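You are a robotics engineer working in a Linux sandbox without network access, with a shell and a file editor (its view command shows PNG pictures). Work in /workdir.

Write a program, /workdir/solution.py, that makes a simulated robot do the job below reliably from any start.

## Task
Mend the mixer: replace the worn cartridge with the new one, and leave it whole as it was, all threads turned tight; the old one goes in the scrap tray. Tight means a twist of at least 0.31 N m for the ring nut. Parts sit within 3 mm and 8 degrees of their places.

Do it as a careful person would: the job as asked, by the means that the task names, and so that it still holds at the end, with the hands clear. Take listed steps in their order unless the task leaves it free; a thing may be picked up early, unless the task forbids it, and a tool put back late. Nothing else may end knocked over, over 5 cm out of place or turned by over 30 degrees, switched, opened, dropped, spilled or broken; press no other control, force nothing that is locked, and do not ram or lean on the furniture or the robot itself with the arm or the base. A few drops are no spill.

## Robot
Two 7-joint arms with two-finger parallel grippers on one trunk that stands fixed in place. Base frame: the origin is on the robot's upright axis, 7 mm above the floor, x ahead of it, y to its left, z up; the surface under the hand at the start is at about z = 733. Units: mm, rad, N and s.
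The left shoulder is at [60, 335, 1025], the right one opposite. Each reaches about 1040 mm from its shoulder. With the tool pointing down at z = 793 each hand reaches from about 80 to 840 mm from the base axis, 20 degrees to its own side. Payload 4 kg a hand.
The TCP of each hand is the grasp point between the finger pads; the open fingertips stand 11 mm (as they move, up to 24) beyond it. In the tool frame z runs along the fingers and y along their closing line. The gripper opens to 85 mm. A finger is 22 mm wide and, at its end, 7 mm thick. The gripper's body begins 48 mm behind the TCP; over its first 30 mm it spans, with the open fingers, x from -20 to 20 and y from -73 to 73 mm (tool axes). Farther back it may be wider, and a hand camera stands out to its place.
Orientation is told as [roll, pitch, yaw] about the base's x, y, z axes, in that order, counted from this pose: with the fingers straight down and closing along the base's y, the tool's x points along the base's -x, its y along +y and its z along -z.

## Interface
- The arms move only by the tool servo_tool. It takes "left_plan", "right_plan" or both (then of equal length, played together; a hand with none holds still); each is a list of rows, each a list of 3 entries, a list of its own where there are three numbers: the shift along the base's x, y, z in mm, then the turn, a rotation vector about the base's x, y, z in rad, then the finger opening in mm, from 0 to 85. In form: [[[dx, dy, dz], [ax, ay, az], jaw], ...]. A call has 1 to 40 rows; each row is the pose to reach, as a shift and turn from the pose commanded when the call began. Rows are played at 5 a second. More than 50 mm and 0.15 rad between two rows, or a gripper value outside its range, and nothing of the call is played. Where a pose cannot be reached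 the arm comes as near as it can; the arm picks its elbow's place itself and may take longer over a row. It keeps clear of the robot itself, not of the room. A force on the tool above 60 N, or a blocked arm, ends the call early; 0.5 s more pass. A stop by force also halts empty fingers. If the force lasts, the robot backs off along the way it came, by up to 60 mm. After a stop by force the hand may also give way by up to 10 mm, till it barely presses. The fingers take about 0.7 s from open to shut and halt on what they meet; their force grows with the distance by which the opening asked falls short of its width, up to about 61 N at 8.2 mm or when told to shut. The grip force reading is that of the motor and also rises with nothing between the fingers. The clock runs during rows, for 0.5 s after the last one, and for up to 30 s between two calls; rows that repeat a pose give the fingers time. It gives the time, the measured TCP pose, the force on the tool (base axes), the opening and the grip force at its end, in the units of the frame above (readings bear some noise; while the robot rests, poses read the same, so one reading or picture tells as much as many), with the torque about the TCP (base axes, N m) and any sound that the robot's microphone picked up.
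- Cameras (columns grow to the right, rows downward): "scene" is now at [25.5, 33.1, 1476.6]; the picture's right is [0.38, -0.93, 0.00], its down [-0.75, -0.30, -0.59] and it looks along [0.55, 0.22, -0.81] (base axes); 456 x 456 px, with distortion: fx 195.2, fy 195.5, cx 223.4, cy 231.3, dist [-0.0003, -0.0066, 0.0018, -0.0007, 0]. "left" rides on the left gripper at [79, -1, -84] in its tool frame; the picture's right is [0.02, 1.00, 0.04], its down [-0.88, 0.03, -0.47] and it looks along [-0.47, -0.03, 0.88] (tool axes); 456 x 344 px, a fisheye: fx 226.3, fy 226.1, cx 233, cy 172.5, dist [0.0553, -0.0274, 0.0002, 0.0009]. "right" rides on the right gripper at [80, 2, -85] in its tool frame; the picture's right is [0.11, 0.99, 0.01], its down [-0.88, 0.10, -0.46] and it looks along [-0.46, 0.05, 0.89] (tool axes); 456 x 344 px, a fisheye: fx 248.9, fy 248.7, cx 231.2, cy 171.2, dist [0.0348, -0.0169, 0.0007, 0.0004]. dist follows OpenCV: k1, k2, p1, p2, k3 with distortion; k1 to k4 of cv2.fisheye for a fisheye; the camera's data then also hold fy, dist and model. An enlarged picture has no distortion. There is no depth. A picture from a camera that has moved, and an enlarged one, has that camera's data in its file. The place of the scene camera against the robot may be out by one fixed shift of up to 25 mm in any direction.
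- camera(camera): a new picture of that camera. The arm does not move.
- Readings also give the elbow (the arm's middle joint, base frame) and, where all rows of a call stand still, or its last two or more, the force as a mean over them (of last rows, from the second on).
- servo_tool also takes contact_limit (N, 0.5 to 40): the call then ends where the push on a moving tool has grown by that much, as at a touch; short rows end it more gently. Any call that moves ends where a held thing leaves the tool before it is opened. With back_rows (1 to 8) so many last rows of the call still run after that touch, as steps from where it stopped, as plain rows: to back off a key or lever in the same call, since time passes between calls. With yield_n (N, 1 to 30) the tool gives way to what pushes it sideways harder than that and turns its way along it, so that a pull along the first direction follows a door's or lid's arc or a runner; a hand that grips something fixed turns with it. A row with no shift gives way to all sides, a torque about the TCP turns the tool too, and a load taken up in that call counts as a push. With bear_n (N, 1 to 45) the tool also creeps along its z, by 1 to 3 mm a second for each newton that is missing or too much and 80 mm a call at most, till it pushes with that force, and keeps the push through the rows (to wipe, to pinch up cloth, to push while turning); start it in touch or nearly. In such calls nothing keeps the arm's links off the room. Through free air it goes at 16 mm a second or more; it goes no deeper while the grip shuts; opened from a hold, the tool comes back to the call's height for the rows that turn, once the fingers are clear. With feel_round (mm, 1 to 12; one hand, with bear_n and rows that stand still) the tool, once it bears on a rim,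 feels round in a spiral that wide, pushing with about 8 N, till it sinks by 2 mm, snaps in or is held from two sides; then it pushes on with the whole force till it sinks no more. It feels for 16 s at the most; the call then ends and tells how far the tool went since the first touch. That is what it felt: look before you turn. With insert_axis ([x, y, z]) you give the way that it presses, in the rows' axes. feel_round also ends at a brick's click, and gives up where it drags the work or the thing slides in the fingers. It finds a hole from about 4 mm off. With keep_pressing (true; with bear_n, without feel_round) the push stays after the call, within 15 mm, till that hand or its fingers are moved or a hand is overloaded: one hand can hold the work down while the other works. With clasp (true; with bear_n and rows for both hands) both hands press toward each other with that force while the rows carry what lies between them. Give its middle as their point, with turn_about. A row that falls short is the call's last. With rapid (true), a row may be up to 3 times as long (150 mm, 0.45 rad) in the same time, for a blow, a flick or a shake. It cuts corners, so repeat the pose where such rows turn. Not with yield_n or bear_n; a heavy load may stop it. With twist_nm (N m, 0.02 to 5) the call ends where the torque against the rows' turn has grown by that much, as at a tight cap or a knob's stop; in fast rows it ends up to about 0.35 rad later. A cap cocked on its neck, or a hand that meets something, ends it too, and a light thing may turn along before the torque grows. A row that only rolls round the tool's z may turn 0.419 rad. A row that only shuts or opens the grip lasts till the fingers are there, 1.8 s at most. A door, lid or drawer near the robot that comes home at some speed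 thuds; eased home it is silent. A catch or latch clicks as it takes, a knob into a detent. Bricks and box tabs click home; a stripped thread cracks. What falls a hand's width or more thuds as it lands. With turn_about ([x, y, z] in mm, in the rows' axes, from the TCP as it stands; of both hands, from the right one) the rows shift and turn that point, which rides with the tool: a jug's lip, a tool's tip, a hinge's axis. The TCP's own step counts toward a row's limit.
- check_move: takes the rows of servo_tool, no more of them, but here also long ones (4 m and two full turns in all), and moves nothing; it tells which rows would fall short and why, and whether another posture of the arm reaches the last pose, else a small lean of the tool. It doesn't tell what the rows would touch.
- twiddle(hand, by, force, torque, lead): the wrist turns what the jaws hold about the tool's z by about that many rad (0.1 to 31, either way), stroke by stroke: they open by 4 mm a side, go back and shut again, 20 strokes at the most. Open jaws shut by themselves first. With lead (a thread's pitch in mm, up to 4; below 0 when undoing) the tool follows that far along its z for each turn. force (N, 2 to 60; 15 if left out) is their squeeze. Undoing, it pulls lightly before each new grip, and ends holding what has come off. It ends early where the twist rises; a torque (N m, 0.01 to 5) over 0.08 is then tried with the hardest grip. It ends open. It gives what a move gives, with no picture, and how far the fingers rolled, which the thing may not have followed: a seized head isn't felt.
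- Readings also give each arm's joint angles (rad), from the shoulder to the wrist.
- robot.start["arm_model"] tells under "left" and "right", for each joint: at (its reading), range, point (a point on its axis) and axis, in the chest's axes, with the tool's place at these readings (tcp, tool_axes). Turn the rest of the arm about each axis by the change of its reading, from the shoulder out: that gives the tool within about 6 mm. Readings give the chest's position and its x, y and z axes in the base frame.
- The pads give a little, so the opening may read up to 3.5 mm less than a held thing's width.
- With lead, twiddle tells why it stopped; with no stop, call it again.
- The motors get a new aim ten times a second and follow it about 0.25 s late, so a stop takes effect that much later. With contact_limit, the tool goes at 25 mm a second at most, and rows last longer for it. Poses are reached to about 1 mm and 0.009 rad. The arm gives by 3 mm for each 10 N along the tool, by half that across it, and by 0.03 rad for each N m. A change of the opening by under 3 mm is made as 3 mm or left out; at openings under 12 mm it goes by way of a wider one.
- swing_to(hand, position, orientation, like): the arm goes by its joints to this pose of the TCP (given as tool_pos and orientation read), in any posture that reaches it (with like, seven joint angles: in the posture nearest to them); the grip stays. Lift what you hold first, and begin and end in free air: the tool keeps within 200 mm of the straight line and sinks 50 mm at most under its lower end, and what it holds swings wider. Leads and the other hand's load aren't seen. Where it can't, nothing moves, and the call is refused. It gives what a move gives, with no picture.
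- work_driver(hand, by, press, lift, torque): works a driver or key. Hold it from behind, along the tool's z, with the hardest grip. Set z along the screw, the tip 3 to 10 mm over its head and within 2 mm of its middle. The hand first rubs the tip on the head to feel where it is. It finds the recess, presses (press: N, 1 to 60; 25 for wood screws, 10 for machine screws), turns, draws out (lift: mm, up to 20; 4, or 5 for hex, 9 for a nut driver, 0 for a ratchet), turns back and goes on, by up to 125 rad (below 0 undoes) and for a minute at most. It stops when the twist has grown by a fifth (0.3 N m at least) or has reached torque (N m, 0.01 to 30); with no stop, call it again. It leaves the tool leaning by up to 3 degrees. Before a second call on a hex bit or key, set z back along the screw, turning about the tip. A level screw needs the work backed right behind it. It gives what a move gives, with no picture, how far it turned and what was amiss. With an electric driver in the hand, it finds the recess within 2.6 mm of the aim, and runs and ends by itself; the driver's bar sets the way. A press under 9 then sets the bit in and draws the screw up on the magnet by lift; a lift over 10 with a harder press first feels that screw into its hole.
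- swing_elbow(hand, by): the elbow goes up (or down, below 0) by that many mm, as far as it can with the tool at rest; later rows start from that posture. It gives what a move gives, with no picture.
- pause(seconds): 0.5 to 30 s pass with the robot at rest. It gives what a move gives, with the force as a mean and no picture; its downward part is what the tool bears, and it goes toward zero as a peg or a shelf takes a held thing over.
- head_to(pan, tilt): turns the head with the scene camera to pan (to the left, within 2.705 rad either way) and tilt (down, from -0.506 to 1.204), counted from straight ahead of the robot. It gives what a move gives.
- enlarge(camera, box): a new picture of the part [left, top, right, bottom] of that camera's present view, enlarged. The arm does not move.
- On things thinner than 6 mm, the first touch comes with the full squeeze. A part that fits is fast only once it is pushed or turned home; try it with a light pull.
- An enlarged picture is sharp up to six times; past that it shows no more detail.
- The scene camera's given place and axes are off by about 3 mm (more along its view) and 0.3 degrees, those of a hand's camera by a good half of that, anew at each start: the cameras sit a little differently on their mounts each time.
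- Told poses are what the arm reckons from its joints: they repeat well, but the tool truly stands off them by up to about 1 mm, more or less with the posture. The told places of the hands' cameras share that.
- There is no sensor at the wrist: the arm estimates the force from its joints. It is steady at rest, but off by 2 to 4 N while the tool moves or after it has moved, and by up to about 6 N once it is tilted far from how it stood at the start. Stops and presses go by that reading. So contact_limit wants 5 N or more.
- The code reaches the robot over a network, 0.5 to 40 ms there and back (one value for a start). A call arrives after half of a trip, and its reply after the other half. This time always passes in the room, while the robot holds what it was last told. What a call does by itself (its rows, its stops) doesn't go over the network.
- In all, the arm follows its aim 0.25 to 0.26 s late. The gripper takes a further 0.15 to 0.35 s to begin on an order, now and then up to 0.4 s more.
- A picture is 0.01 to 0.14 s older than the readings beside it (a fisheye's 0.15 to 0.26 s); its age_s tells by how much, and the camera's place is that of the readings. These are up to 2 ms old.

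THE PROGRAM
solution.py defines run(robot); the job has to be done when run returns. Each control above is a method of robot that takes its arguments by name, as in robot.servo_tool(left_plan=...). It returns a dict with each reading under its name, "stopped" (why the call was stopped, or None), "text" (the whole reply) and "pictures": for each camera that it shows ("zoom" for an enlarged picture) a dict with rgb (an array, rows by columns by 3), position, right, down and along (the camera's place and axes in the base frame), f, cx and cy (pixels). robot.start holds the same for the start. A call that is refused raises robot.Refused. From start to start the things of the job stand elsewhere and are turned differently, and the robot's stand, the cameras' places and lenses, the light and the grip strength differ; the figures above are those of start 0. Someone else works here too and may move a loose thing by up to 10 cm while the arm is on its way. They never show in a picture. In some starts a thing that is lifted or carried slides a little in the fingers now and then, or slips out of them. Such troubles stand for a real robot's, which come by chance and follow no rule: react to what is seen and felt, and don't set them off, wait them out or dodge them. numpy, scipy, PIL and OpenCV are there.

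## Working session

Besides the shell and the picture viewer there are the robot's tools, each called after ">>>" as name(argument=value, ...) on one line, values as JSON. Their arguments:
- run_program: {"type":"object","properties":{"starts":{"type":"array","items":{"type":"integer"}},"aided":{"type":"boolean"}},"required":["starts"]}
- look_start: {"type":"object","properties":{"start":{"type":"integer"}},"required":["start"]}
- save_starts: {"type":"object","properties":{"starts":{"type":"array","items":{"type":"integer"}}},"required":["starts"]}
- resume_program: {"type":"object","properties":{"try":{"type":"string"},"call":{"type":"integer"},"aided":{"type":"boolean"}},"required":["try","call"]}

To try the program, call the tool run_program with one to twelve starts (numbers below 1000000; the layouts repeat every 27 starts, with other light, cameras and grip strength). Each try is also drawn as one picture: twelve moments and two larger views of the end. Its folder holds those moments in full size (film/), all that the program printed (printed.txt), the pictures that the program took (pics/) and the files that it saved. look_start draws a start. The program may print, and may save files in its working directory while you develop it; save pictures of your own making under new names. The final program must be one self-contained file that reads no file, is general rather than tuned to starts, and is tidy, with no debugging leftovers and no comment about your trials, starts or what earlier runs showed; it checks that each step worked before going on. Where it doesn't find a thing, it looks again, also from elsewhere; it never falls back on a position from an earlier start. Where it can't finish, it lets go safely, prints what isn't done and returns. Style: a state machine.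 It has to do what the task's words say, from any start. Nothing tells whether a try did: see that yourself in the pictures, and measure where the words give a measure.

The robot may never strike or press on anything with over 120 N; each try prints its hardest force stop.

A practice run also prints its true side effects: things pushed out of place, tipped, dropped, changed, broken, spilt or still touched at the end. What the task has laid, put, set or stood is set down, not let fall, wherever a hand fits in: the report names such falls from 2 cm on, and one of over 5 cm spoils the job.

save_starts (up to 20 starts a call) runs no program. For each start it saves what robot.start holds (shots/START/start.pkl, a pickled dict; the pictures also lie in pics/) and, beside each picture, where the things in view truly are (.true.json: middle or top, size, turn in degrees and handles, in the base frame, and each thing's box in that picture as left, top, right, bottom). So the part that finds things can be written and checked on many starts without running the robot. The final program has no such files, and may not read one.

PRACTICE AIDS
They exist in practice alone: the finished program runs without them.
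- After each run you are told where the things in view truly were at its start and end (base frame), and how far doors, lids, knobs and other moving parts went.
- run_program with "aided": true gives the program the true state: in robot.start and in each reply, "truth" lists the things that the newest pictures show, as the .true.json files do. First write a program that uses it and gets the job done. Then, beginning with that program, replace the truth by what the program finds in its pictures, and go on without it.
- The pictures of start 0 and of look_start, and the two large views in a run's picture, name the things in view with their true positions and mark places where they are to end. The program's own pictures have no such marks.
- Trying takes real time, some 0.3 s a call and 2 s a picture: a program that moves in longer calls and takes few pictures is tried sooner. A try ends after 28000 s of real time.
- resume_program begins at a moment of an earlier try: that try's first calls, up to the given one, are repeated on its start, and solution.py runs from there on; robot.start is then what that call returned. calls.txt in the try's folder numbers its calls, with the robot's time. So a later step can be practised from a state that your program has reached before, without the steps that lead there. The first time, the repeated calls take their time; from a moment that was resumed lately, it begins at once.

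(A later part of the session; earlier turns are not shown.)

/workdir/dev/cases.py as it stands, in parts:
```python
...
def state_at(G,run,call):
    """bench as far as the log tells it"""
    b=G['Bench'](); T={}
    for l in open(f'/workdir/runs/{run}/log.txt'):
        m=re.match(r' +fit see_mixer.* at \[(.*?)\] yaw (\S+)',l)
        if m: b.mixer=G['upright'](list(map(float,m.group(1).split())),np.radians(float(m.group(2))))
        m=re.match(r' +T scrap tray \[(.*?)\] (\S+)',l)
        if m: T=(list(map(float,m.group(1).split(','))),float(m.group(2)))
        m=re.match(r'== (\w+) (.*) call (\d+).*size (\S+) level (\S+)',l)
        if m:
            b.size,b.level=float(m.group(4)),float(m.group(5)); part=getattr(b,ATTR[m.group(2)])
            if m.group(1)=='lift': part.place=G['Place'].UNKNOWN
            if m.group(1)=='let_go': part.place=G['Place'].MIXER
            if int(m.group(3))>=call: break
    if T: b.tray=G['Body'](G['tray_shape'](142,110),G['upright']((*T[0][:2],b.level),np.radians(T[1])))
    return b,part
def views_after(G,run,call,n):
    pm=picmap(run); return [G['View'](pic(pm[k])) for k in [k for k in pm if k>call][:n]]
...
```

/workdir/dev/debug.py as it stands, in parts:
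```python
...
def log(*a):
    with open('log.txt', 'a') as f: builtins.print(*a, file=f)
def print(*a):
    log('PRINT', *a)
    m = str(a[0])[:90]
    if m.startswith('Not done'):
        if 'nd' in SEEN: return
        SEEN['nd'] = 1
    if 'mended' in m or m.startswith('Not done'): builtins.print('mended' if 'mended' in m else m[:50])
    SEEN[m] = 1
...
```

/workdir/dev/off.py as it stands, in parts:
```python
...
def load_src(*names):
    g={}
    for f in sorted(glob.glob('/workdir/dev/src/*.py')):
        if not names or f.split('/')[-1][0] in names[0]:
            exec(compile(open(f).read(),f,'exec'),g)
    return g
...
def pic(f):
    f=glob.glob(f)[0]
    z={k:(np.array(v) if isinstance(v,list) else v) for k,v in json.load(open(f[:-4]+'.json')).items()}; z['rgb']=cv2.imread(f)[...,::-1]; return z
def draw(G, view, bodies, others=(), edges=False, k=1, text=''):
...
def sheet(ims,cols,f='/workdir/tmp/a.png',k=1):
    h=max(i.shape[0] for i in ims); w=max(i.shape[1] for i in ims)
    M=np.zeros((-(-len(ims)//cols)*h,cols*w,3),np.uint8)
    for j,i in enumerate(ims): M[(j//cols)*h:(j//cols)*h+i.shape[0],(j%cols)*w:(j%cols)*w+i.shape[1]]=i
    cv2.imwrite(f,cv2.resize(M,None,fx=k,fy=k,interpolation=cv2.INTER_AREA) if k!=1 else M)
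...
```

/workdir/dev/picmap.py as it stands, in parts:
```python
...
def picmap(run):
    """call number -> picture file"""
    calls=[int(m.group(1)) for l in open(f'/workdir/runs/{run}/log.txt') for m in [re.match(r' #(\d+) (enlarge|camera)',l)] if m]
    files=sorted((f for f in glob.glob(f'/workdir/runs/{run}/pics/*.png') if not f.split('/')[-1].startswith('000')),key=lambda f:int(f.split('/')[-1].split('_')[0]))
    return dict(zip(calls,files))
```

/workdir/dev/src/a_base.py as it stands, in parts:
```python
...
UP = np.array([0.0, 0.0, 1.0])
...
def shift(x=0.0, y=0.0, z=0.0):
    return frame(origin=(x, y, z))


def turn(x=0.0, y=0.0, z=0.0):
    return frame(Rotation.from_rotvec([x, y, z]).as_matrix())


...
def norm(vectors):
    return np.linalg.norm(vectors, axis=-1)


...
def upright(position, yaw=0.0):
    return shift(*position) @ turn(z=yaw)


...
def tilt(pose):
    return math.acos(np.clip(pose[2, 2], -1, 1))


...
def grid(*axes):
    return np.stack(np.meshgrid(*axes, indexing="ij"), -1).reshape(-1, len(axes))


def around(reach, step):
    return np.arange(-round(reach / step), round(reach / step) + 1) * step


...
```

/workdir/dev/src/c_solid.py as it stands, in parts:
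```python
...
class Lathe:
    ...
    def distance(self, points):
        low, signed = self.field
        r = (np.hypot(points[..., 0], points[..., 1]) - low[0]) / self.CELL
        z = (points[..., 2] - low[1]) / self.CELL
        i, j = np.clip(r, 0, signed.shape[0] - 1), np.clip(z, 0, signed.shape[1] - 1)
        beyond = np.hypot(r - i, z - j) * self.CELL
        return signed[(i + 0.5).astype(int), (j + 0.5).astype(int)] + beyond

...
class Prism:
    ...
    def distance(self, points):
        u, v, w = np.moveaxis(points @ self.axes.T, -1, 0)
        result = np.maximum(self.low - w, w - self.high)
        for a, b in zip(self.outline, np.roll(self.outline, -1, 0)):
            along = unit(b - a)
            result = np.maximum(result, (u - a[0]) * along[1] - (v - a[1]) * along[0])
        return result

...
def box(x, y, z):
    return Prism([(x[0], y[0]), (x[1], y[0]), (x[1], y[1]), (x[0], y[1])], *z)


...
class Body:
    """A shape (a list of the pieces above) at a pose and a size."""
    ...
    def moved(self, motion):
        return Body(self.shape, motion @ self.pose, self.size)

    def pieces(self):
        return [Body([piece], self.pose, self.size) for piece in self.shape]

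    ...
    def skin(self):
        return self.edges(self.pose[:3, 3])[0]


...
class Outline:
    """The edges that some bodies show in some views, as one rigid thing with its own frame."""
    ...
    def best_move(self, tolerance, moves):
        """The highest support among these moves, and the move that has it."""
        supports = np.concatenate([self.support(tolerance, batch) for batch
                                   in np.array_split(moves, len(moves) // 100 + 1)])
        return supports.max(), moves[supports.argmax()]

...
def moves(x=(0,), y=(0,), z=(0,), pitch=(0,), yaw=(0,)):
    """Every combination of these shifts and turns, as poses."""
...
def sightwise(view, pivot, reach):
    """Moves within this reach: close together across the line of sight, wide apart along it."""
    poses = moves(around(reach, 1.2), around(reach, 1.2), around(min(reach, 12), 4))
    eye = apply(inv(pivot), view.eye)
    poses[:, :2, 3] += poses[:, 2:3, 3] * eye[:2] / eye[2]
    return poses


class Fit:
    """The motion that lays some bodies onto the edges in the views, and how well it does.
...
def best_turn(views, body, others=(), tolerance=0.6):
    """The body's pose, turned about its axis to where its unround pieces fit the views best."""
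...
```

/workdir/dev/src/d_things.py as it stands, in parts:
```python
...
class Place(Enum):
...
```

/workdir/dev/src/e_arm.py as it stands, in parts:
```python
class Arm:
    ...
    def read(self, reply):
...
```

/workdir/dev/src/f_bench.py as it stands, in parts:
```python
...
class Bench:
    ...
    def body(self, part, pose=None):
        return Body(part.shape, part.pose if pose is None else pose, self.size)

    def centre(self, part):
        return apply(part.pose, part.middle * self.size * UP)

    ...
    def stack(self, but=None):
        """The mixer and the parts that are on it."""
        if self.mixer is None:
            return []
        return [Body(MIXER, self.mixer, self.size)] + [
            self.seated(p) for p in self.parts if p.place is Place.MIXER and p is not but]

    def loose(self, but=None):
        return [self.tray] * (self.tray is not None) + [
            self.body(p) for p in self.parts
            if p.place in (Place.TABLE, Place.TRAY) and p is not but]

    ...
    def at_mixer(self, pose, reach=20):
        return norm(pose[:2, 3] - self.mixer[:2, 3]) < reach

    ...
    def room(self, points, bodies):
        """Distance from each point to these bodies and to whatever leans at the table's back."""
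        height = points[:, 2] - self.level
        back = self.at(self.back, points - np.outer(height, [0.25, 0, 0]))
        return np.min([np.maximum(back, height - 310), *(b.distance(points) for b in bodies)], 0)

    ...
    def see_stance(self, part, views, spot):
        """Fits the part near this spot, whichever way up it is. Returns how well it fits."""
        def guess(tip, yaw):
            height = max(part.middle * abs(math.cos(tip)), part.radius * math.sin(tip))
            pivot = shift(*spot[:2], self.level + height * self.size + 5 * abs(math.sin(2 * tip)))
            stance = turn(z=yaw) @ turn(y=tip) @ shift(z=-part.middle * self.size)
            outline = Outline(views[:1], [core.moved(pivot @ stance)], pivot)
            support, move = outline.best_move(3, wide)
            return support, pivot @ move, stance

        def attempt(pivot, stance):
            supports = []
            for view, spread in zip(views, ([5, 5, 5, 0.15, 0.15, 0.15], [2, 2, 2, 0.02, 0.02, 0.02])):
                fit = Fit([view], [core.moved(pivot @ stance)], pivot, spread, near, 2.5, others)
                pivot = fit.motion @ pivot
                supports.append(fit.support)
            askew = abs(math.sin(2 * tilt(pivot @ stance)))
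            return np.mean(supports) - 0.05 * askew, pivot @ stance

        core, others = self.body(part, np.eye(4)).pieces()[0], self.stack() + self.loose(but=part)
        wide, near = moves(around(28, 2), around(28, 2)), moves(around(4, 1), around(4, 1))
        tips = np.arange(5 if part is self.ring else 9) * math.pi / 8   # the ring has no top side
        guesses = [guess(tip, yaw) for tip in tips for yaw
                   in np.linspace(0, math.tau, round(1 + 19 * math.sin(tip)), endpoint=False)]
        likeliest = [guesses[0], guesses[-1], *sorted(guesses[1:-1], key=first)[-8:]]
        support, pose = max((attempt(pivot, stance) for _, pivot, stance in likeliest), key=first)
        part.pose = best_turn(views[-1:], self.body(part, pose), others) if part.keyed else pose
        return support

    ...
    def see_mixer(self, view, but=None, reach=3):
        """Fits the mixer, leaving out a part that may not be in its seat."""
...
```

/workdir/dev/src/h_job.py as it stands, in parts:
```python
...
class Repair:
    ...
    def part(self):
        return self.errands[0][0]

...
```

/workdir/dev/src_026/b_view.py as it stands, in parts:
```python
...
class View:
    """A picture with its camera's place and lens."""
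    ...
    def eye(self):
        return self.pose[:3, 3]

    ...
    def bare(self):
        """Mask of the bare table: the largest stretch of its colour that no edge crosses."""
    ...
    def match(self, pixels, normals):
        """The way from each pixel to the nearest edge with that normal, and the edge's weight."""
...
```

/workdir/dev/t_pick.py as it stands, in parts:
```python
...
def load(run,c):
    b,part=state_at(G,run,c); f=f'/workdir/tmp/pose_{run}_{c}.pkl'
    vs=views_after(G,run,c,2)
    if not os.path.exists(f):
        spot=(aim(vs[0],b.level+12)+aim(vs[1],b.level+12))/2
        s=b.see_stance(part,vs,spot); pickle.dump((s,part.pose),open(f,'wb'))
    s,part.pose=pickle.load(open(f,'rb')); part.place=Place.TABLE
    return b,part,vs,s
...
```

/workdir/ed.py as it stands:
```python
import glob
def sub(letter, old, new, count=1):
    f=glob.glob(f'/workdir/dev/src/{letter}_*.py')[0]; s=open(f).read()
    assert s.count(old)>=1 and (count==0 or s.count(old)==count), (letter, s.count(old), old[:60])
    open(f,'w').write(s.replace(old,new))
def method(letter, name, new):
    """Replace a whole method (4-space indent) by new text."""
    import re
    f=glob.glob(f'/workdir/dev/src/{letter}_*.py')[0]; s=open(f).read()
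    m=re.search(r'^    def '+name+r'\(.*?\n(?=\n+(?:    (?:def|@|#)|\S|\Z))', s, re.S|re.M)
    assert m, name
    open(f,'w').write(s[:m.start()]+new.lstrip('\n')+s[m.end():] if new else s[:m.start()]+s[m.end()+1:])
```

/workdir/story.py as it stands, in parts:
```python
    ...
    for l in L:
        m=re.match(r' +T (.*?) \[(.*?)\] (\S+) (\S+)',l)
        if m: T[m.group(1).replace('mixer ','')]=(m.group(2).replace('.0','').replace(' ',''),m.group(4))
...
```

View /workdir/tmp/a.png

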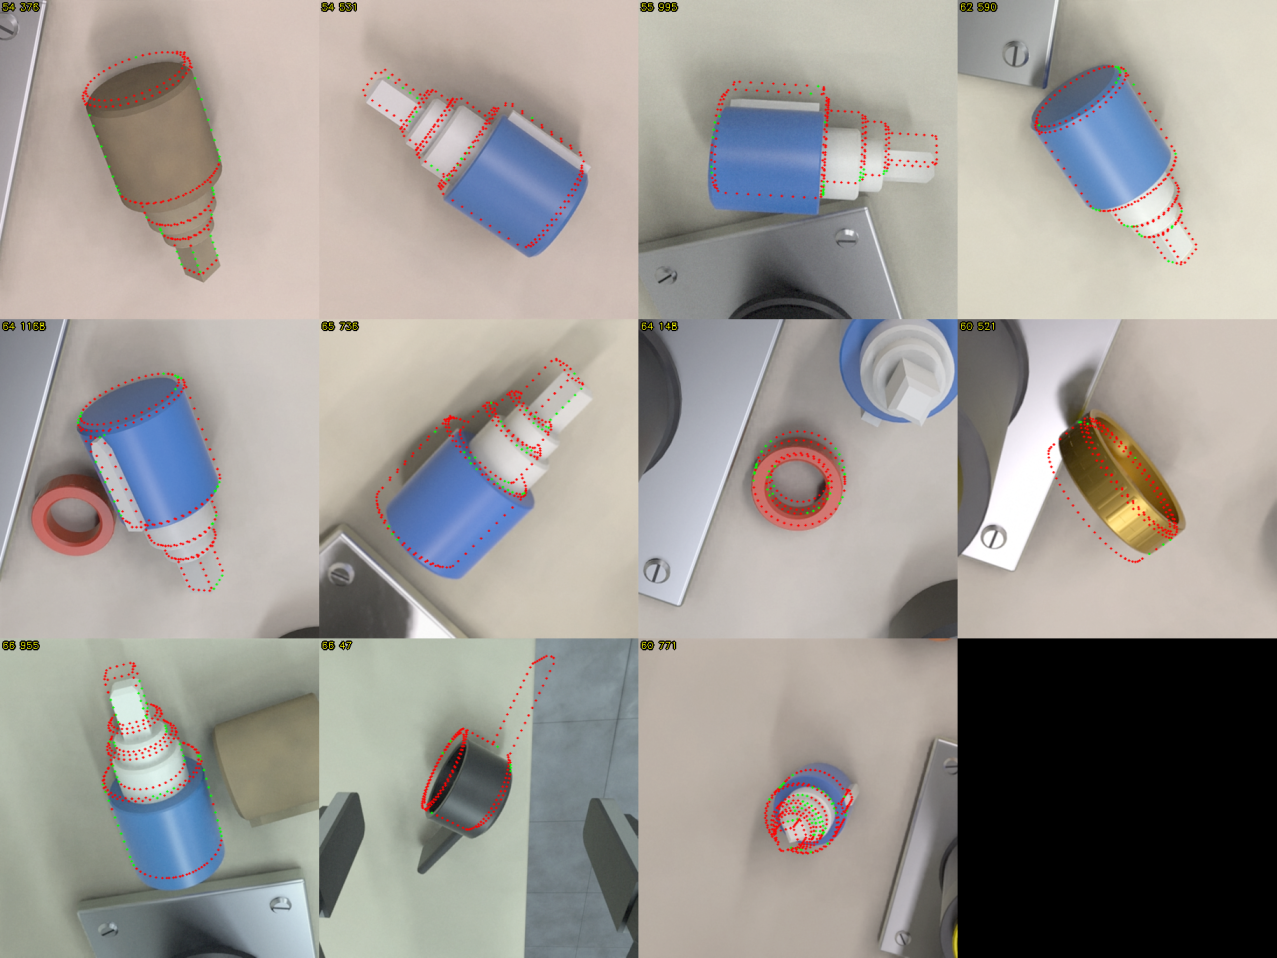

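View /workdir/runs/027_start65/film.png

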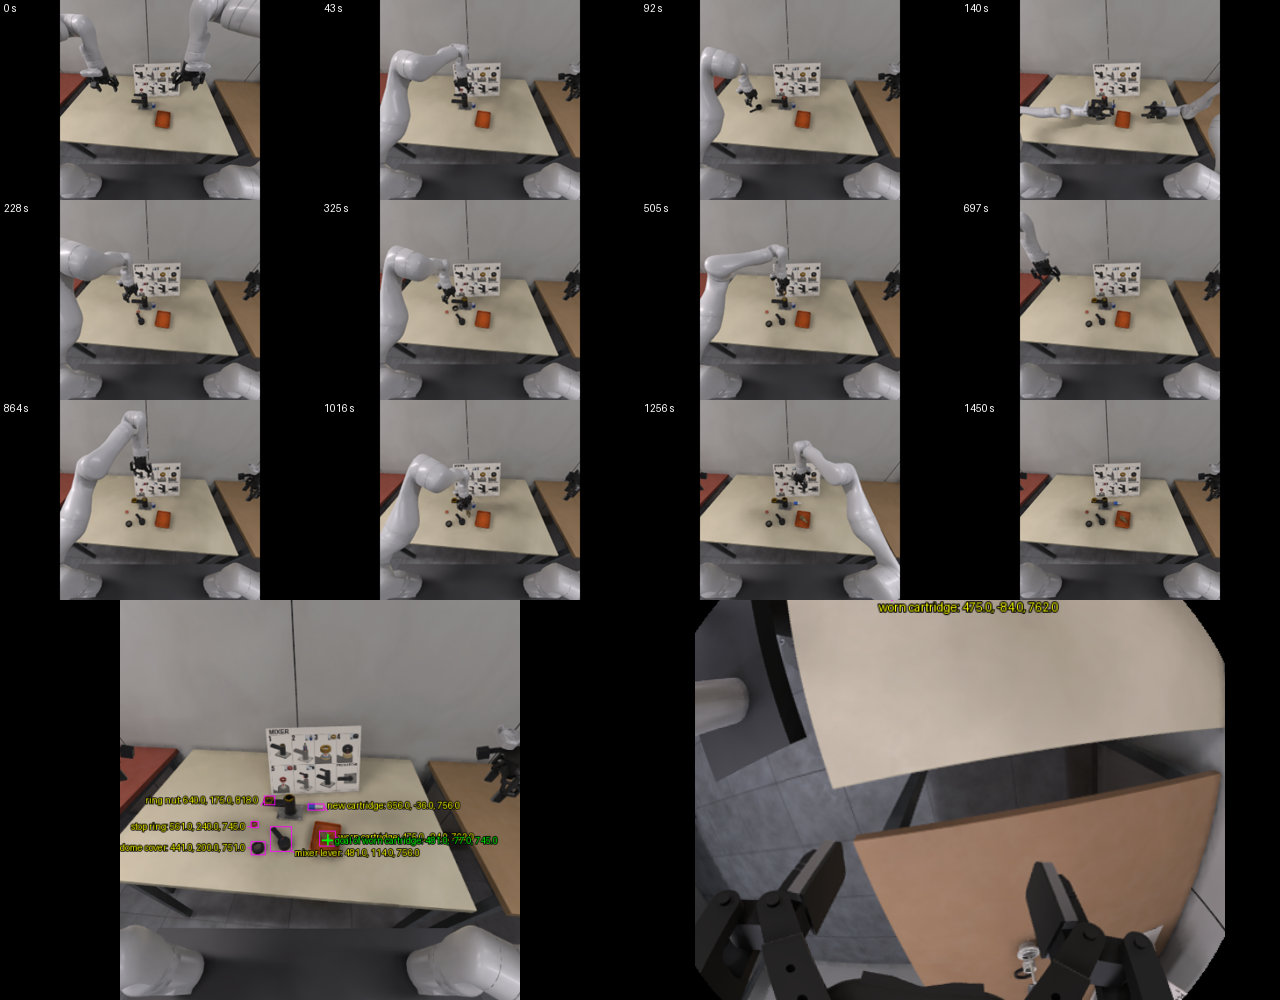

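```bash
cd /workdir && for s in 54 55 56 57 58 59 60 62 64 65 66 67; do echo -n "$s "; for n in "dome cover" "tap leaflet" "new cartridge" "scrap tray"; do grep -m1 " T $n" runs/027_start$s/log.txt | sed 's/ *T [a-z ]*//; s/\.0//g; s/ \[[0-9, ]*\]$//' | tr '\n' ' '; done; echo; done
cat > dev/t_back.py <<'E'
from t_pick import *
def chart(b,run):
    n=[int(re.search(r'call (\d+)',l).group(1)) for l in open(f'/workdir/runs/{run}/log.txt') if l.startswith('== measure')][0]
    pm=picmap(run); vs=[View(pic(pm[k])) for k in pm if k<=n and 'zoom' not in pm[k]]
    l=[l for l in open(f'/workdir/runs/{run}/log.txt') if ' T new cart' in l][0]
    c=list(map(float,re.search(r'\[(.*?)\]',l).group(1).split(',')))
    keep=[(p.place,p.pose) for p in b.parts]
    for p in b.parts: p.place=Place.MIXER
    b.new.place=Place.TABLE; b.new.pose=upright((*c[:2],b.level)); b.chart(vs)
    for p,k in zip(b.parts,keep): p.place,p.pose=k
if __name__=='__main__':
    ims=[]
    for s in (54,55,57,60,62,65):
        run=f'027_start{s}'; b,_=state_at(G,run,40); chart(b,run)
        im=np.zeros(b.bare.shape+(3,),np.uint8); im[b.bare>0]=(200,200,200); im[b.back<0,2]=255
        im[np.min([x.distance(b.cells+(b.level+2)*UP) for x in b.stack()+b.loose()],0)<0]=(0,150,0)
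        ims.append(im[::-1,::-1][:,60:-60])
        x,y=b.mixer[:2,3]; print(s,round(x),[int(200+5*np.argmax(b.back[:,int((y+d+1100)/5)]<0)-x) for d in (-150,-100,-50,0,50,100,150)])
    sheet(ims,3,k=1.2)
E
cd dev; python t_back.py
```

```text
54 [649, 429, 840] -84 0 [981, 416, 860] -84 0 [726, 388, 769] -31 0 [511, 220, 746] -85 0 
55 [692, 124, 852] -87 0 [941, 237, 889] -102 0 [731, 19, 783] -36 0 [699, -256, 762] -137 0 
56 [694, 260, 856] -91 0 [957, 250, 880] -92 0 [595, 191, 784] -109 0 [695, -48, 762] -85 0 
57 [698, 66, 847] -96 0 [938, -8, 872] -83 0 [571, -33, 778] 13 0 [581, -167, 756] -170 0 
58 [600, 230, 847] -91 0 [935, 137, 877] -89 0 [698, 134, 779] 69 0 [642, 12, 759] -172 0 
59 [635, 48, 839] -95 0 [811, 77, 878] -99 0 [501, 117, 770] -125 0 [511, -147, 749] 48 0 
60 [632, -103, 842] -84 0 [943, -158, 874] -93 0 [728, -106, 770] -142 0 [692, -292, 747] -44 0 
62 [723, 171, 841] -97 0 [931, 228, 865] -110 0 [511, 18, 772] -30 0 [766, -161, 750] -125 0 
64 [684, 350, 850] -93 0 [1007, 431, 883] -101 0 [604, 321, 779] 75 0 [722, 160, 755] -125 0 
65 [633, 82, 846] -94 0 [860, -32, 882] -86 0 [624, 5, 776] 127 0 [481, -77, 755] 80 0 
66 [696, 195, 837] -88 0 [929, 104, 875] -82 0 [659, 69, 768] -136 0 [708, -160, 748] -53 0 
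67 [628, 139, 834] -96 0 [915, 207, 857] -83 0 [637, 19, 765] -86 0 [698, -135, 744] -119 0 
54 649 [245, 240, 230, 85, 70, 205, 215]
55 692 [478, 133, 78, 73, 73, 3, 3]
57 698 [131, 126, 126, 121, 76, 16, 21]
60 632 [133, 83, 88, 143, 208, 8, -6]
62 723 [106, 61, 66, 71, 76, 66, 126]
65 633 [116, 86, 71, 71, 76, 86, 481]
```

View /workdir/tmp/a.png

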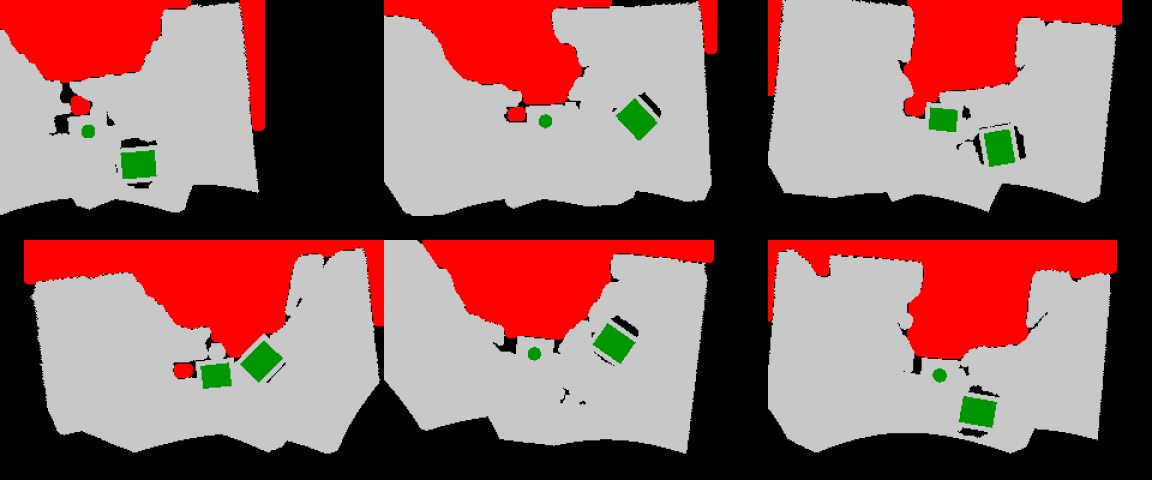

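```bash
cd /workdir && cat > dev/t_back2.py <<'E'
from t_pick import *
ims=[]
for s in (55,56,58,59,60,62,64,65,66):
    run=f'027_start{s}'; b,_=state_at(G,run,40); L=open(f'/workdir/runs/{run}/log.txt').read().split('\n')
    n=[int(re.search(r'call (\d+)',l).group(1)) for l in L if l.startswith('== measure')][0]
    pm=picmap(run); vs=[View(pic(pm[k])) for k in pm if k<=n and 'zoom' not in pm[k]]
    W=[(k,np.array(json.load(open(pm[k][:-4]+'.json'))['position'])) for k in pm if k>n and 'zoom' not in pm[k]]
    near=b.mixer[:2,3]; spots=[near]+sorted(grid([500,700],[0,280,-280,560,-560]),key=lambda q:norm(q-near))[:2]
    for q in spots:
        k,p=min(W,key=lambda w:abs(norm(w[1][:2]-q)-80)+abs(w[1][0]-q[0])); W=[w for w in W if norm(w[1]-p)>30]; vs.append(View(pic(pm[k])))
    T=lambda name:[re.search(r'\[(.*?)\] (\S+)',l).groups() for l in L if ' T '+name in l][0]
    c=list(map(float,T('new cart')[0].split(',')))
    for p in b.parts: p.place=Place.MIXER
    b.new.place=Place.TABLE; b.new.pose=upright((*c[:2],b.level)); b.chart(vs)
    im=np.zeros(b.bare.shape+(3,),np.uint8); im[b.bare>0]=(200,200,200); im[b.back<0,2]=255
    lf=Body([box((-190,190),(-35,35),(0,9))],upright((*list(map(float,T('tap leaf')[0].split(',')))[:2],b.level),np.radians(float(T('tap leaf')[1]))))
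    im[np.min([x.distance(b.cells+(b.mixer[2,3]+2)*UP) for x in b.stack()+b.loose()],0)<0]=(0,150,0)
    im[lf.distance(b.cells+(b.level+2)*UP)<0,0]=255
    ims.append(im[::-1,::-1][:,60:-60])
    x,y=b.mixer[:2,3]; print(s,round(x),[int(200+5*np.argmax(b.back[:,int((y+d+1100)/5)]<0)-x) for d in (-150,-100,-50,0,50,100,150)])
    pickle.dump((b.bare,b.back),open(f'/workdir/tmp/chart_{s}.pkl','wb'))
sheet(ims,3,k=1.2)
E
cd dev; python t_back2.py
```

```text
55 692 [478, 133, 98, 108, 118, 128, 138]
56 692 [157, 162, 162, 172, 167, 172, 172]
58 600 [234, 234, 234, 234, 234, 249, 479]
59 635 [54, 59, 69, 74, 74, 74, 99]
60 632 [203, 203, 208, 208, 208, 213, 218]
62 723 [181, 61, 66, 71, 91, 111, 131]
64 683 [242, 182, 187, 197, 207, 217, 227]
65 633 [121, 116, 116, 121, 111, 111, 481]
66 695 [134, 124, 124, 119, 114, 104, 469]
```

View /workdir/tmp/a.png

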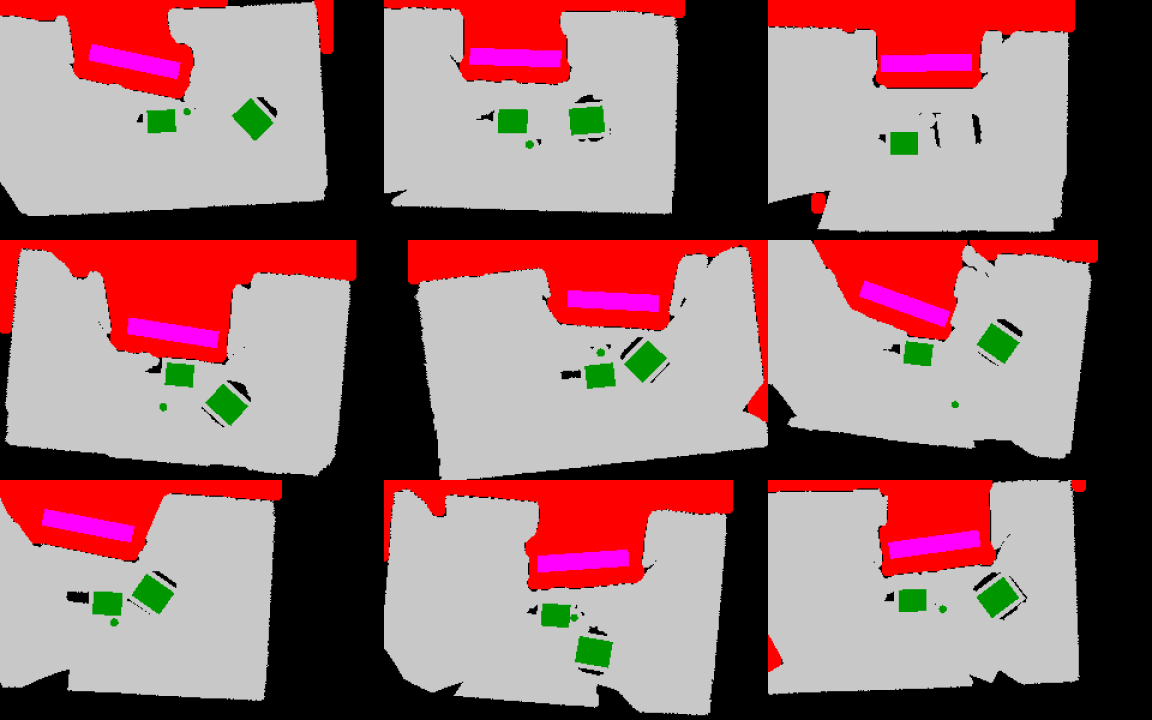

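```bash
cd /workdir && python - <<'E'
import json,glob,sys
sys.path.insert(0,'dev')
from cases import *
for x in json.load(open(glob.glob('shots/5/pics/*scene.true.json')[0])):
    if 'leaf' in str(x): print(x)
pm=picmap('027_start59'); ks=[k for k in pm if k>448 and 'zoom' not in pm[k]][:4]
sheet([cv2.imread(pm[k]) for k in ks],2,k=1.2)
E
```

```text
(no output)
```

View /workdir/tmp/a.png

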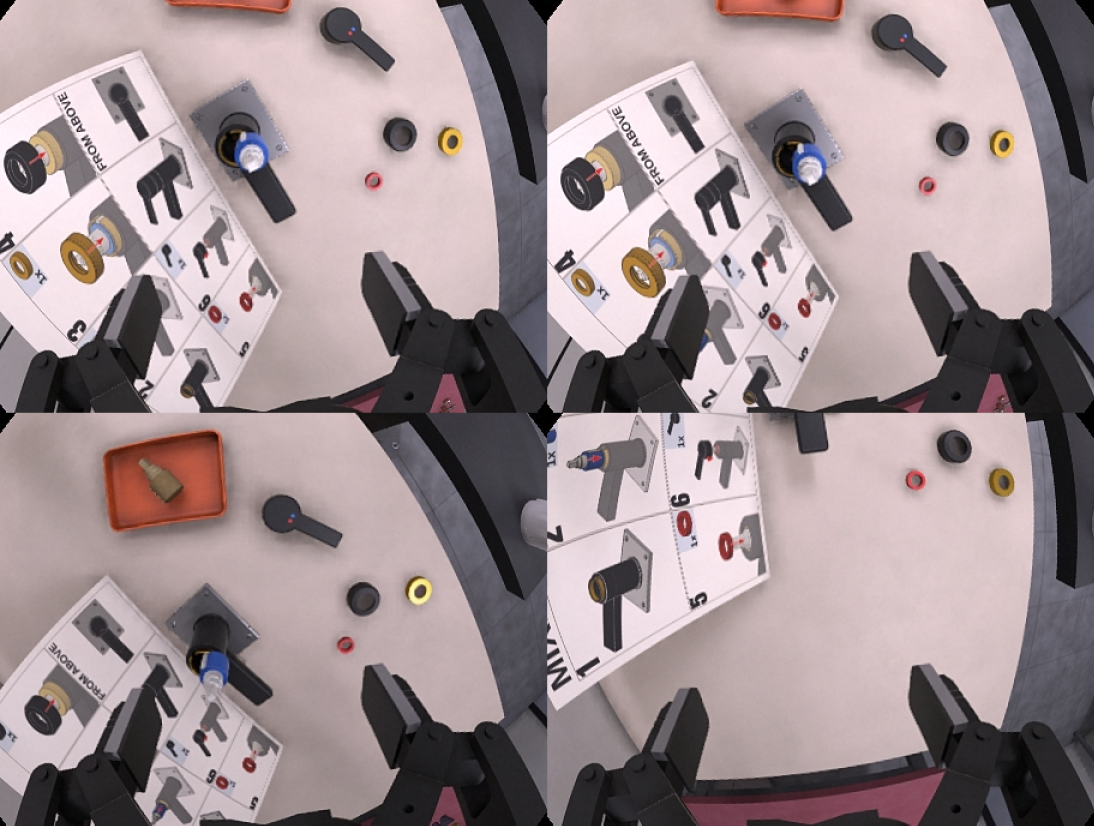

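```bash
cd /workdir && cp -r dev/src dev/src_027 && python - <<'E'
from ed import *
sub('f','''            pivot = shift(*spot[:2], self.level + height * self.size + 5 * abs(math.sin(2 * tip)))
''','''            pivot = shift(*spot[:2], floor + height * self.size + 5 * abs(math.sin(2 * tip)))
''')
sub('f','''        core, others = self.body(part, np.eye(4)).pieces()[0], self.stack() + self.loose(but=part)
''','''        floor = self.level + max(part.seat, 103) * self.size * self.at_mixer(shift(*spot), 30)
        core, others = self.body(part, np.eye(4)).pieces()[0], self.stack() + self.loose(but=part)
''')
E
cat > dev/t_perch.py <<'E'
from cases import *
from multiprocessing import Pool
G=load_src('abcdef'); globals().update(G)
def cases():
    for d in sorted(glob.glob('/workdir/runs/027*')):
        run=d.split('/')[-1]; T={}; st=None; done=set(); lost=False
        for l in open(d+'/log.txt'):
            m=re.match(r' +T (.*?) \[(.*?)\] (\S+) (\S+)',l)
            if m: T[m.group(1).replace('mixer ','')]=(np.array(list(map(float,m.group(2).split(',')))),m.group(4))
            m=re.match(r'== (\w+) (.*) call (\d+)',l)
            if m: st,name=m.group(1),m.group(2)
            m=re.match(r' #(\d+)',l)
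            if m: n=int(m.group(1))
            if st=='find' and 'fit see_mixer' in l and name not in done:
                done.add(name); yield run,n,T[name]
def one(a):
    run,n,(c,t)=a; b,part=state_at(G,run,n-3)
    for l in open(f'/workdir/runs/{run}/log.txt').read().split(f' #{n} ')[1].split('\n'):
        m=re.match(r' +fit see_mixer.* at \[(.*?)\] yaw (\S+)',l)
        if m: b.mixer=upright(list(map(float,m.group(1).split())),np.radians(float(m.group(2)))); break
    part.place=Place.UNKNOWN
    v=views_after(G,run,n-1,1); s=b.see_stance(part,v,b.mixer[:3,3]); true=norm(c[:2]-b.mixer[:2,3])<30
    return f'{run[-2:]}@{n} {part.name[:4]} {"ON "+t if true else "-"} {s:.2f} t{np.degrees(tilt(part.pose)):.0f}'+(f' d{(b.centre(part)-c).round()}' if true else ''),draw(G,v[0],[b.body(part).pieces()[0]],b.stack(),text=f'{run[-2:]} {part.name} {s:.2f}')
if __name__=='__main__':
    with Pool(2) as p: R=p.map(one,list(cases()))
    print(' | '.join(r[0] for r in R)); sheet([r[1] for r in R],8,k=0.42)
E
cd dev; time python t_perch.py
```

```text
54@118 stop - 0.38 t91 | 54@176 dome - 0.40 t91 | 54@296 ring - 0.32 t179 | 54@526 new  - 0.37 t137 | 55@45 leve - 0.36 t90 | 55@315 dome - 0.35 t90 | 55@519 ring ON 14 0.70 t14 d[-1.  3. -3.] | 55@819 worn ON 0 0.50 t161 d[ -0. -12.  24.] | 55@979 new  - 0.53 t160 | 56@298 ring ON 17 0.70 t17 d[-1. -1.  2.] | 56@655 worn ON 1 0.42 t158 d[ -1. -13.  25.] | 57@96 stop - 0.34 t21 | 57@528 new  - 0.53 t180 | 58@96 stop ON 0 0.64 t0 d[-1.  0. -1.] | 58@134 dome - 0.41 t90 | 58@288 ring - 0.52 t90 | 58@581 worn - 0.44 t175 | 58@696 new  - 0.38 t176 | 59@278 ring - 0.45 t88 | 59@351 worn ON 0 0.51 t180 d[ -4. -26.  21.] | 59@452 new  ON 0 0.68 t0 d[-0.  1. -7.] | 60@45 leve - 0.26 t89 | 60@148 stop - 0.43 t92 | 62@131 stop - 0.35 t24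 | 62@350 worn ON 75 0.55 t76 d[-1. -8. -2.] | 64@290 dome ON 44 0.73 t44 d[-1. -0.  1.] | 64@466 ring ON 0 0.32 t60 d[-2. -4. 18.] | 64@832 worn ON 0 0.29 t161 d[  2. -15.  24.] | 64@1152 new  - 0.29 t158 | 65@42 leve - 0.31 t89 | 65@174 dome - 0.39 t92 | 65@286 ring - 0.32 t179 | 65@731 new  - 0.43 t176 | 66@42 leve - 0.26 t91 | 66@135 stop - 0.51 t90 | 66@705 ring - 0.39 t90 | 66@783 worn - 0.52 t179 | 66@949 new  - 0.52 t180 | 67@116 stop - 0.30 t21 | 67@179 dome - 0.37 t91
real	0m56.576s
user	1m45.295s
sys	0m0.324s
```

View /workdir/tmp/a.png

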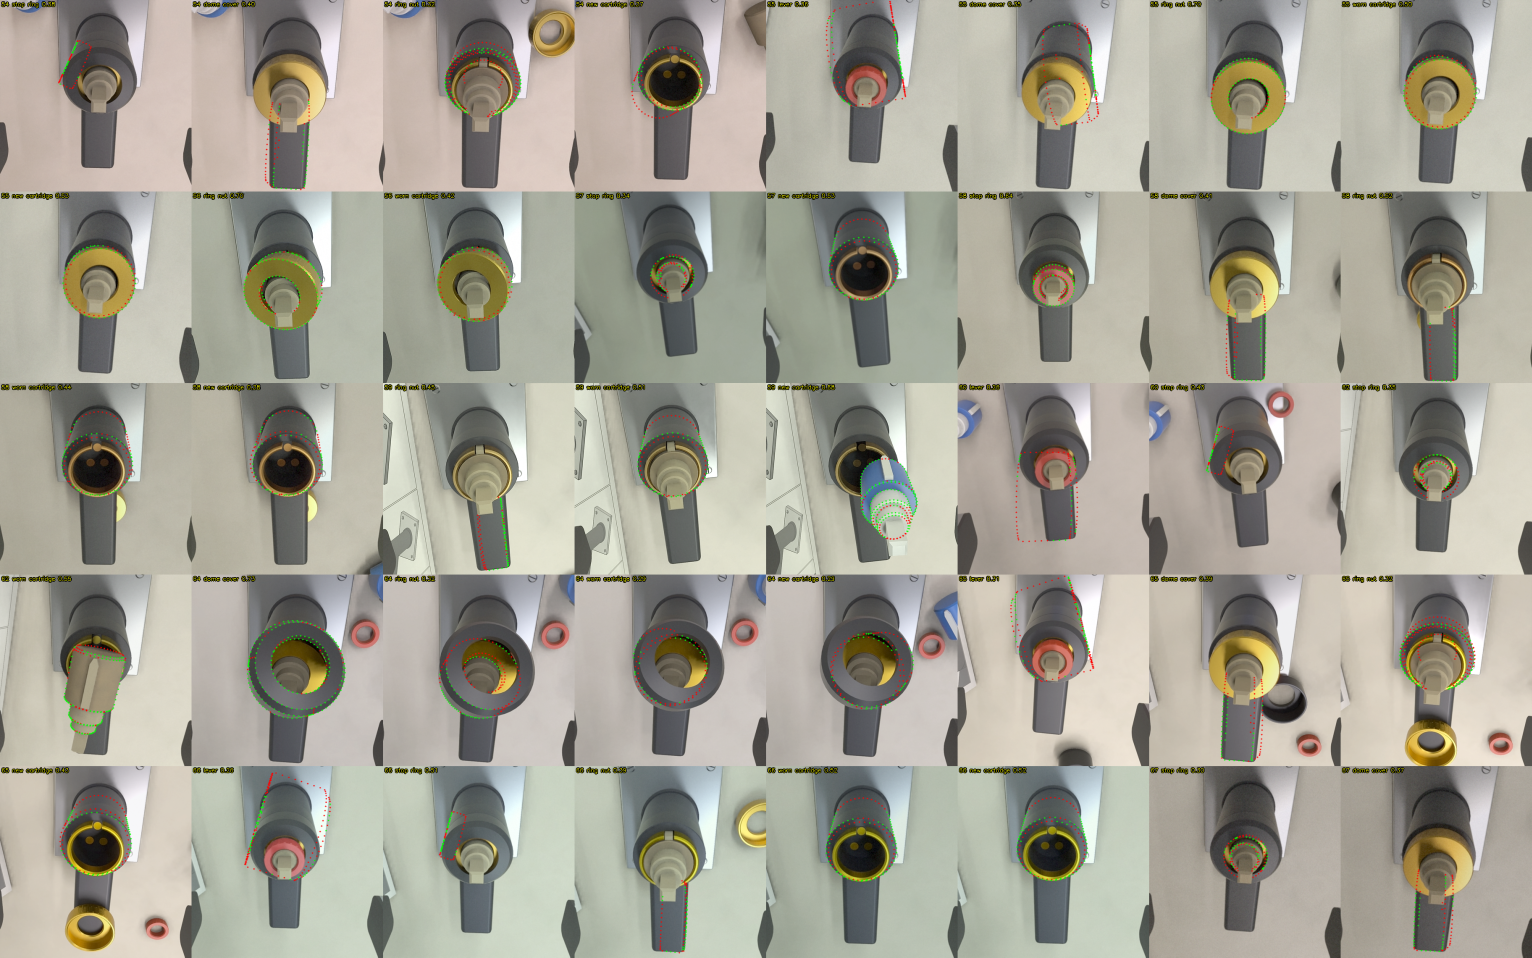

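```bash
cd /workdir && cp dev/src_027/f_bench.py dev/src/ && python - <<'E'
from ed import *
method('f','see_stance','''
    def see_stance(self, part, views, footing):
        """Fits the part resting near this point, any way up. Returns how well it fits."""
        def guess(tip, yaw):
            height = max(part.middle * abs(math.cos(tip)), part.radius * math.sin(tip))
            pivot = shift(*footing + (height * self.size + 5 * abs(math.sin(2 * tip))) * UP)
            stance = turn(z=yaw) @ turn(y=tip) @ shift(z=-part.middle * self.size)
            outline = Outline(views[:1], [core.moved(pivot @ stance)], pivot)
            support, move = outline.best_move(3, wide)
            return support, pivot @ move, stance

        def attempt(pivot, stance):
            supports = []
            for view, play, search in zip(views, (1, 0.2), (near, sightwise(views[0], pivot, 6))):
                fit = Fit([view], [core.moved(pivot @ stance)], pivot,
                          np.repeat([5 * play**0.5, 0.15 * play], 3), search, 2.5, others)
                pivot = fit.motion @ pivot
                supports.append(fit.support)
            pose = pivot @ stance
            sunk = np.mean(self.room(core.moved(pose).skin(), others) < -1)
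            return np.mean(supports) - 0.05 * abs(math.sin(2 * tilt(pose))) - 0.5 * sunk, pose

        core, others = self.body(part, np.eye(4)).pieces()[0], self.stack() + self.loose(but=part)
        wide, near = moves(around(28, 2), around(28, 2)), moves(around(4, 1), around(4, 1))
        tips = np.arange(5 if part is self.ring else 9) * math.pi / 8   # the ring has no top side
        guesses = [guess(tip, yaw) for tip in tips for yaw
                   in np.linspace(0, math.tau, round(1 + 19 * math.sin(tip)), endpoint=False)]
        likeliest = [guesses[0], guesses[-1], *sorted(guesses[1:-1], key=first)[-8:]]
        support, pose = max((attempt(pivot, stance) for _, pivot, stance in likeliest), key=first)
        part.pose = best_turn(views[-1:], self.body(part, pose), others) if part.keyed else pose
        return support
''')
E
sed -i 's/v=views_after(G,run,n-1,1); s=b.see_stance(part,v,b.mixer\[:3,3\]); true=norm(c\[:2\]-b.mixer\[:2,3\])<30/v=views_after(G,run,n-1,1); s,part.pose=max([(b.see_stance(part,v,apply(b.mixer,np.array(q)*b.size)),part.pose) for q in [(0,0,max(part.seat,103)),(-55,0,71),(-95,0,71)]],key=first); true=norm(c[:2]-b.mixer[:2,3])<130 and c[2]>b.level+60/' dev/t_perch.py; cd dev; time python t_perch.py
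```

```text
54@118 stop - 0.66 t44 | 54@176 dome - 0.43 t43 | 54@296 ring - 0.42 t43 | 54@526 new  - 0.53 t180 | 55@45 leve - 0.64 t87 | 55@315 dome - 0.53 t92 | 55@519 ring ON 14 0.77 t44 d[-17. 105. -20.] | 55@819 worn ON 0 0.51 t161 d[ -1. -12.  24.] | 55@979 new  - 0.43 t160 | 56@298 ring ON 17 0.70 t17 d[-1. -1.  2.] | 56@655 worn ON 1 0.43 t162 d[ -5. -16.  25.] | 57@96 stop - 0.64 t45 | 57@528 new  - 0.53 t180 | 58@96 stop ON 0 0.64 t46 d[ -2.  96. -37.] | 58@134 dome - 0.54 t91 | 58@288 ring - 0.59 t91 | 58@581 worn - 0.45 t173 | 58@696 new  - 0.42 t176 | 59@278 ring - 0.52 t136 | 59@351 worn ON 0 0.52 t180 d[ -5. -26.  21.] | 59@452 new  ON 0 0.68 t0 d[-0.  1. -7.] | 60@45 leve - 0.34 t94 | 60@148 stop - 0.63 t44 | 62@131 stop - 0.65 t45 | 62@350 worn ON 75 0.55 t76 d[-1. -8. -2.] | 64@290 dome ON 44 0.72 t44 d[-1. -0.  1.] | 64@466 ring ON 0 0.46 t93 d[ -3.  65. -11.] | 64@832 worn ON 0 0.27 t140 d[-14.  -3.  19.] | 64@1152 new  - 0.18 t4 | 65@42 leve - 0.43 t94 | 65@174 dome - 0.37 t92 | 65@286 ring ON 180 0.61 t178 d[ 1. -1.  1.] | 65@731 new  - 0.43 t177 | 66@42 leve - 0.50 t86 | 66@135 stop - 0.66 t44 | 66@705 ring - 0.61 t95 | 66@783 worn - 0.52 t179 | 66@949 new  - 0.52 t179 | 67@116 stop - 0.64 t44 | 67@179 dome - 0.34 t91
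real	2m38.504s
user	5m0.183s
sys	0m0.307s
```

```bash
cd /workdir && cat > dev/t_col.py <<'E'
from cases import *
G=load_src('abcdef'); globals().update(G)
def table(v):
    smooth = cv2.GaussianBlur(v.rgb, (0, 0), 1.0) + 3; width, height = v.size
    middle = smooth[:height // 2, width // 5:-width // 5].reshape(-1, 3)
    return np.median(middle[middle.sum(1) > 0.7 * np.median(middle.sum(1))], 0)
for d in sorted(glob.glob('/workdir/runs/027*'))[:12]:
    run=d.split('/')[-1]; pm=picmap(run); out=[]
    for side in ('left','right'):
        fs=[f for f in pm.values() if side in f.split('/')[-1]][:40:5]
        T=np.array([table(View(pic(f))) for f in fs]); out.append(f'{T[0].round()} x {np.round(T.mean(1)/T[0].mean(),2)[1:]}')
    zs=[f for f in pm.values() if 'zoom' in f][8:60:8]
    print(run[-2:],*out,'zoom',[int(np.percentile(cv2.imread(f).mean(2),75)) for f in zs])
E
cd dev; python t_col.py
```

```text
54 [209. 190. 161.] x [0.89 0.84 0.94 0.92] [194. 194. 172.] x [] zoom [186, 172, 171, 170, 179, 190, 163]
55 [189. 191. 174.] x [1.   0.97 0.97 0.98 0.91 1.06 0.98] [178. 179. 152.] x [0.51 1.06 1.03 0.77 0.94 1.  ] zoom [179, 167, 171, 179, 179, 180, 178]
56 [134. 128. 128.] x [0.98 1.06 1.03 1.01 1.02 0.9  0.95] [142. 128. 123.] x [0.68 0.92 1.02 0.72 0.71 0.9  0.84] zoom [138, 109, 119, 146, 87, 124, 146]
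57 [143. 146. 126.] x [1.01 0.76] [133. 125. 101.] x [0.94] zoom [138, 120, 146, 131, 106, 94, 129]
58 [149. 147. 130.] x [0.99 1.02 1.13 1.01 1.04 1.02 1.16] [137. 118. 109.] x [0.75 0.95] zoom [140, 131, 136, 131, 123, 142, 123]
59 [217. 196. 197.] x [1.02 1.02 1.   1.05 1.1  0.99 0.95] [199. 170. 167.] x [1.08 0.99 1.03 1.15 1.09 1.02 0.95] zoom [193, 163, 186, 195, 172, 187, 183]
60 [162. 151. 133.] x [1.05 1.12 0.93 1.08] [165. 147. 141.] x [1.1  0.92 1.   1.01 0.95 0.9  0.9 ] zoom [146, 149, 149, 169, 69, 131, 158]
62 [199. 171. 162.] x [1.03 1.05 1.01 1.11 1.08 1.01] [204. 189. 170.] x [0.82 0.7 ] zoom [182, 169, 189, 179, 193, 178, 171]
64 [183. 173. 152.] x [1.05 1.   1.05 1.02 0.98 1.08 1.02] [162. 150. 137.] x [0.9  0.7  0.69 0.81 0.91 0.67 0.75] zoom [175, 160, 162, 164, 155, 158, 158]
65 [183. 183. 162.] x [0.94 1.12 1.   1.   1.04 1.   1.12] [197. 182. 168.] x [1.03 1.07 0.9  0.98 1.01 0.97 0.97] zoom [191, 182, 179, 197, 157, 195, 181]
66 [146. 143. 136.] x [1.17 1.09 1.11 1.27 1.1  1.11 1.17] [192. 193. 169.] x [0.76 0.99 0.92 0.99 1.07 0.95 1.07] zoom [172, 166, 156, 162, 165, 96, 195]
67 [153. 150. 130.] x [0.91 0.94] [152. 136. 121.] x [] zoom [136, 118, 150, 148, 157, 148, 137]
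```

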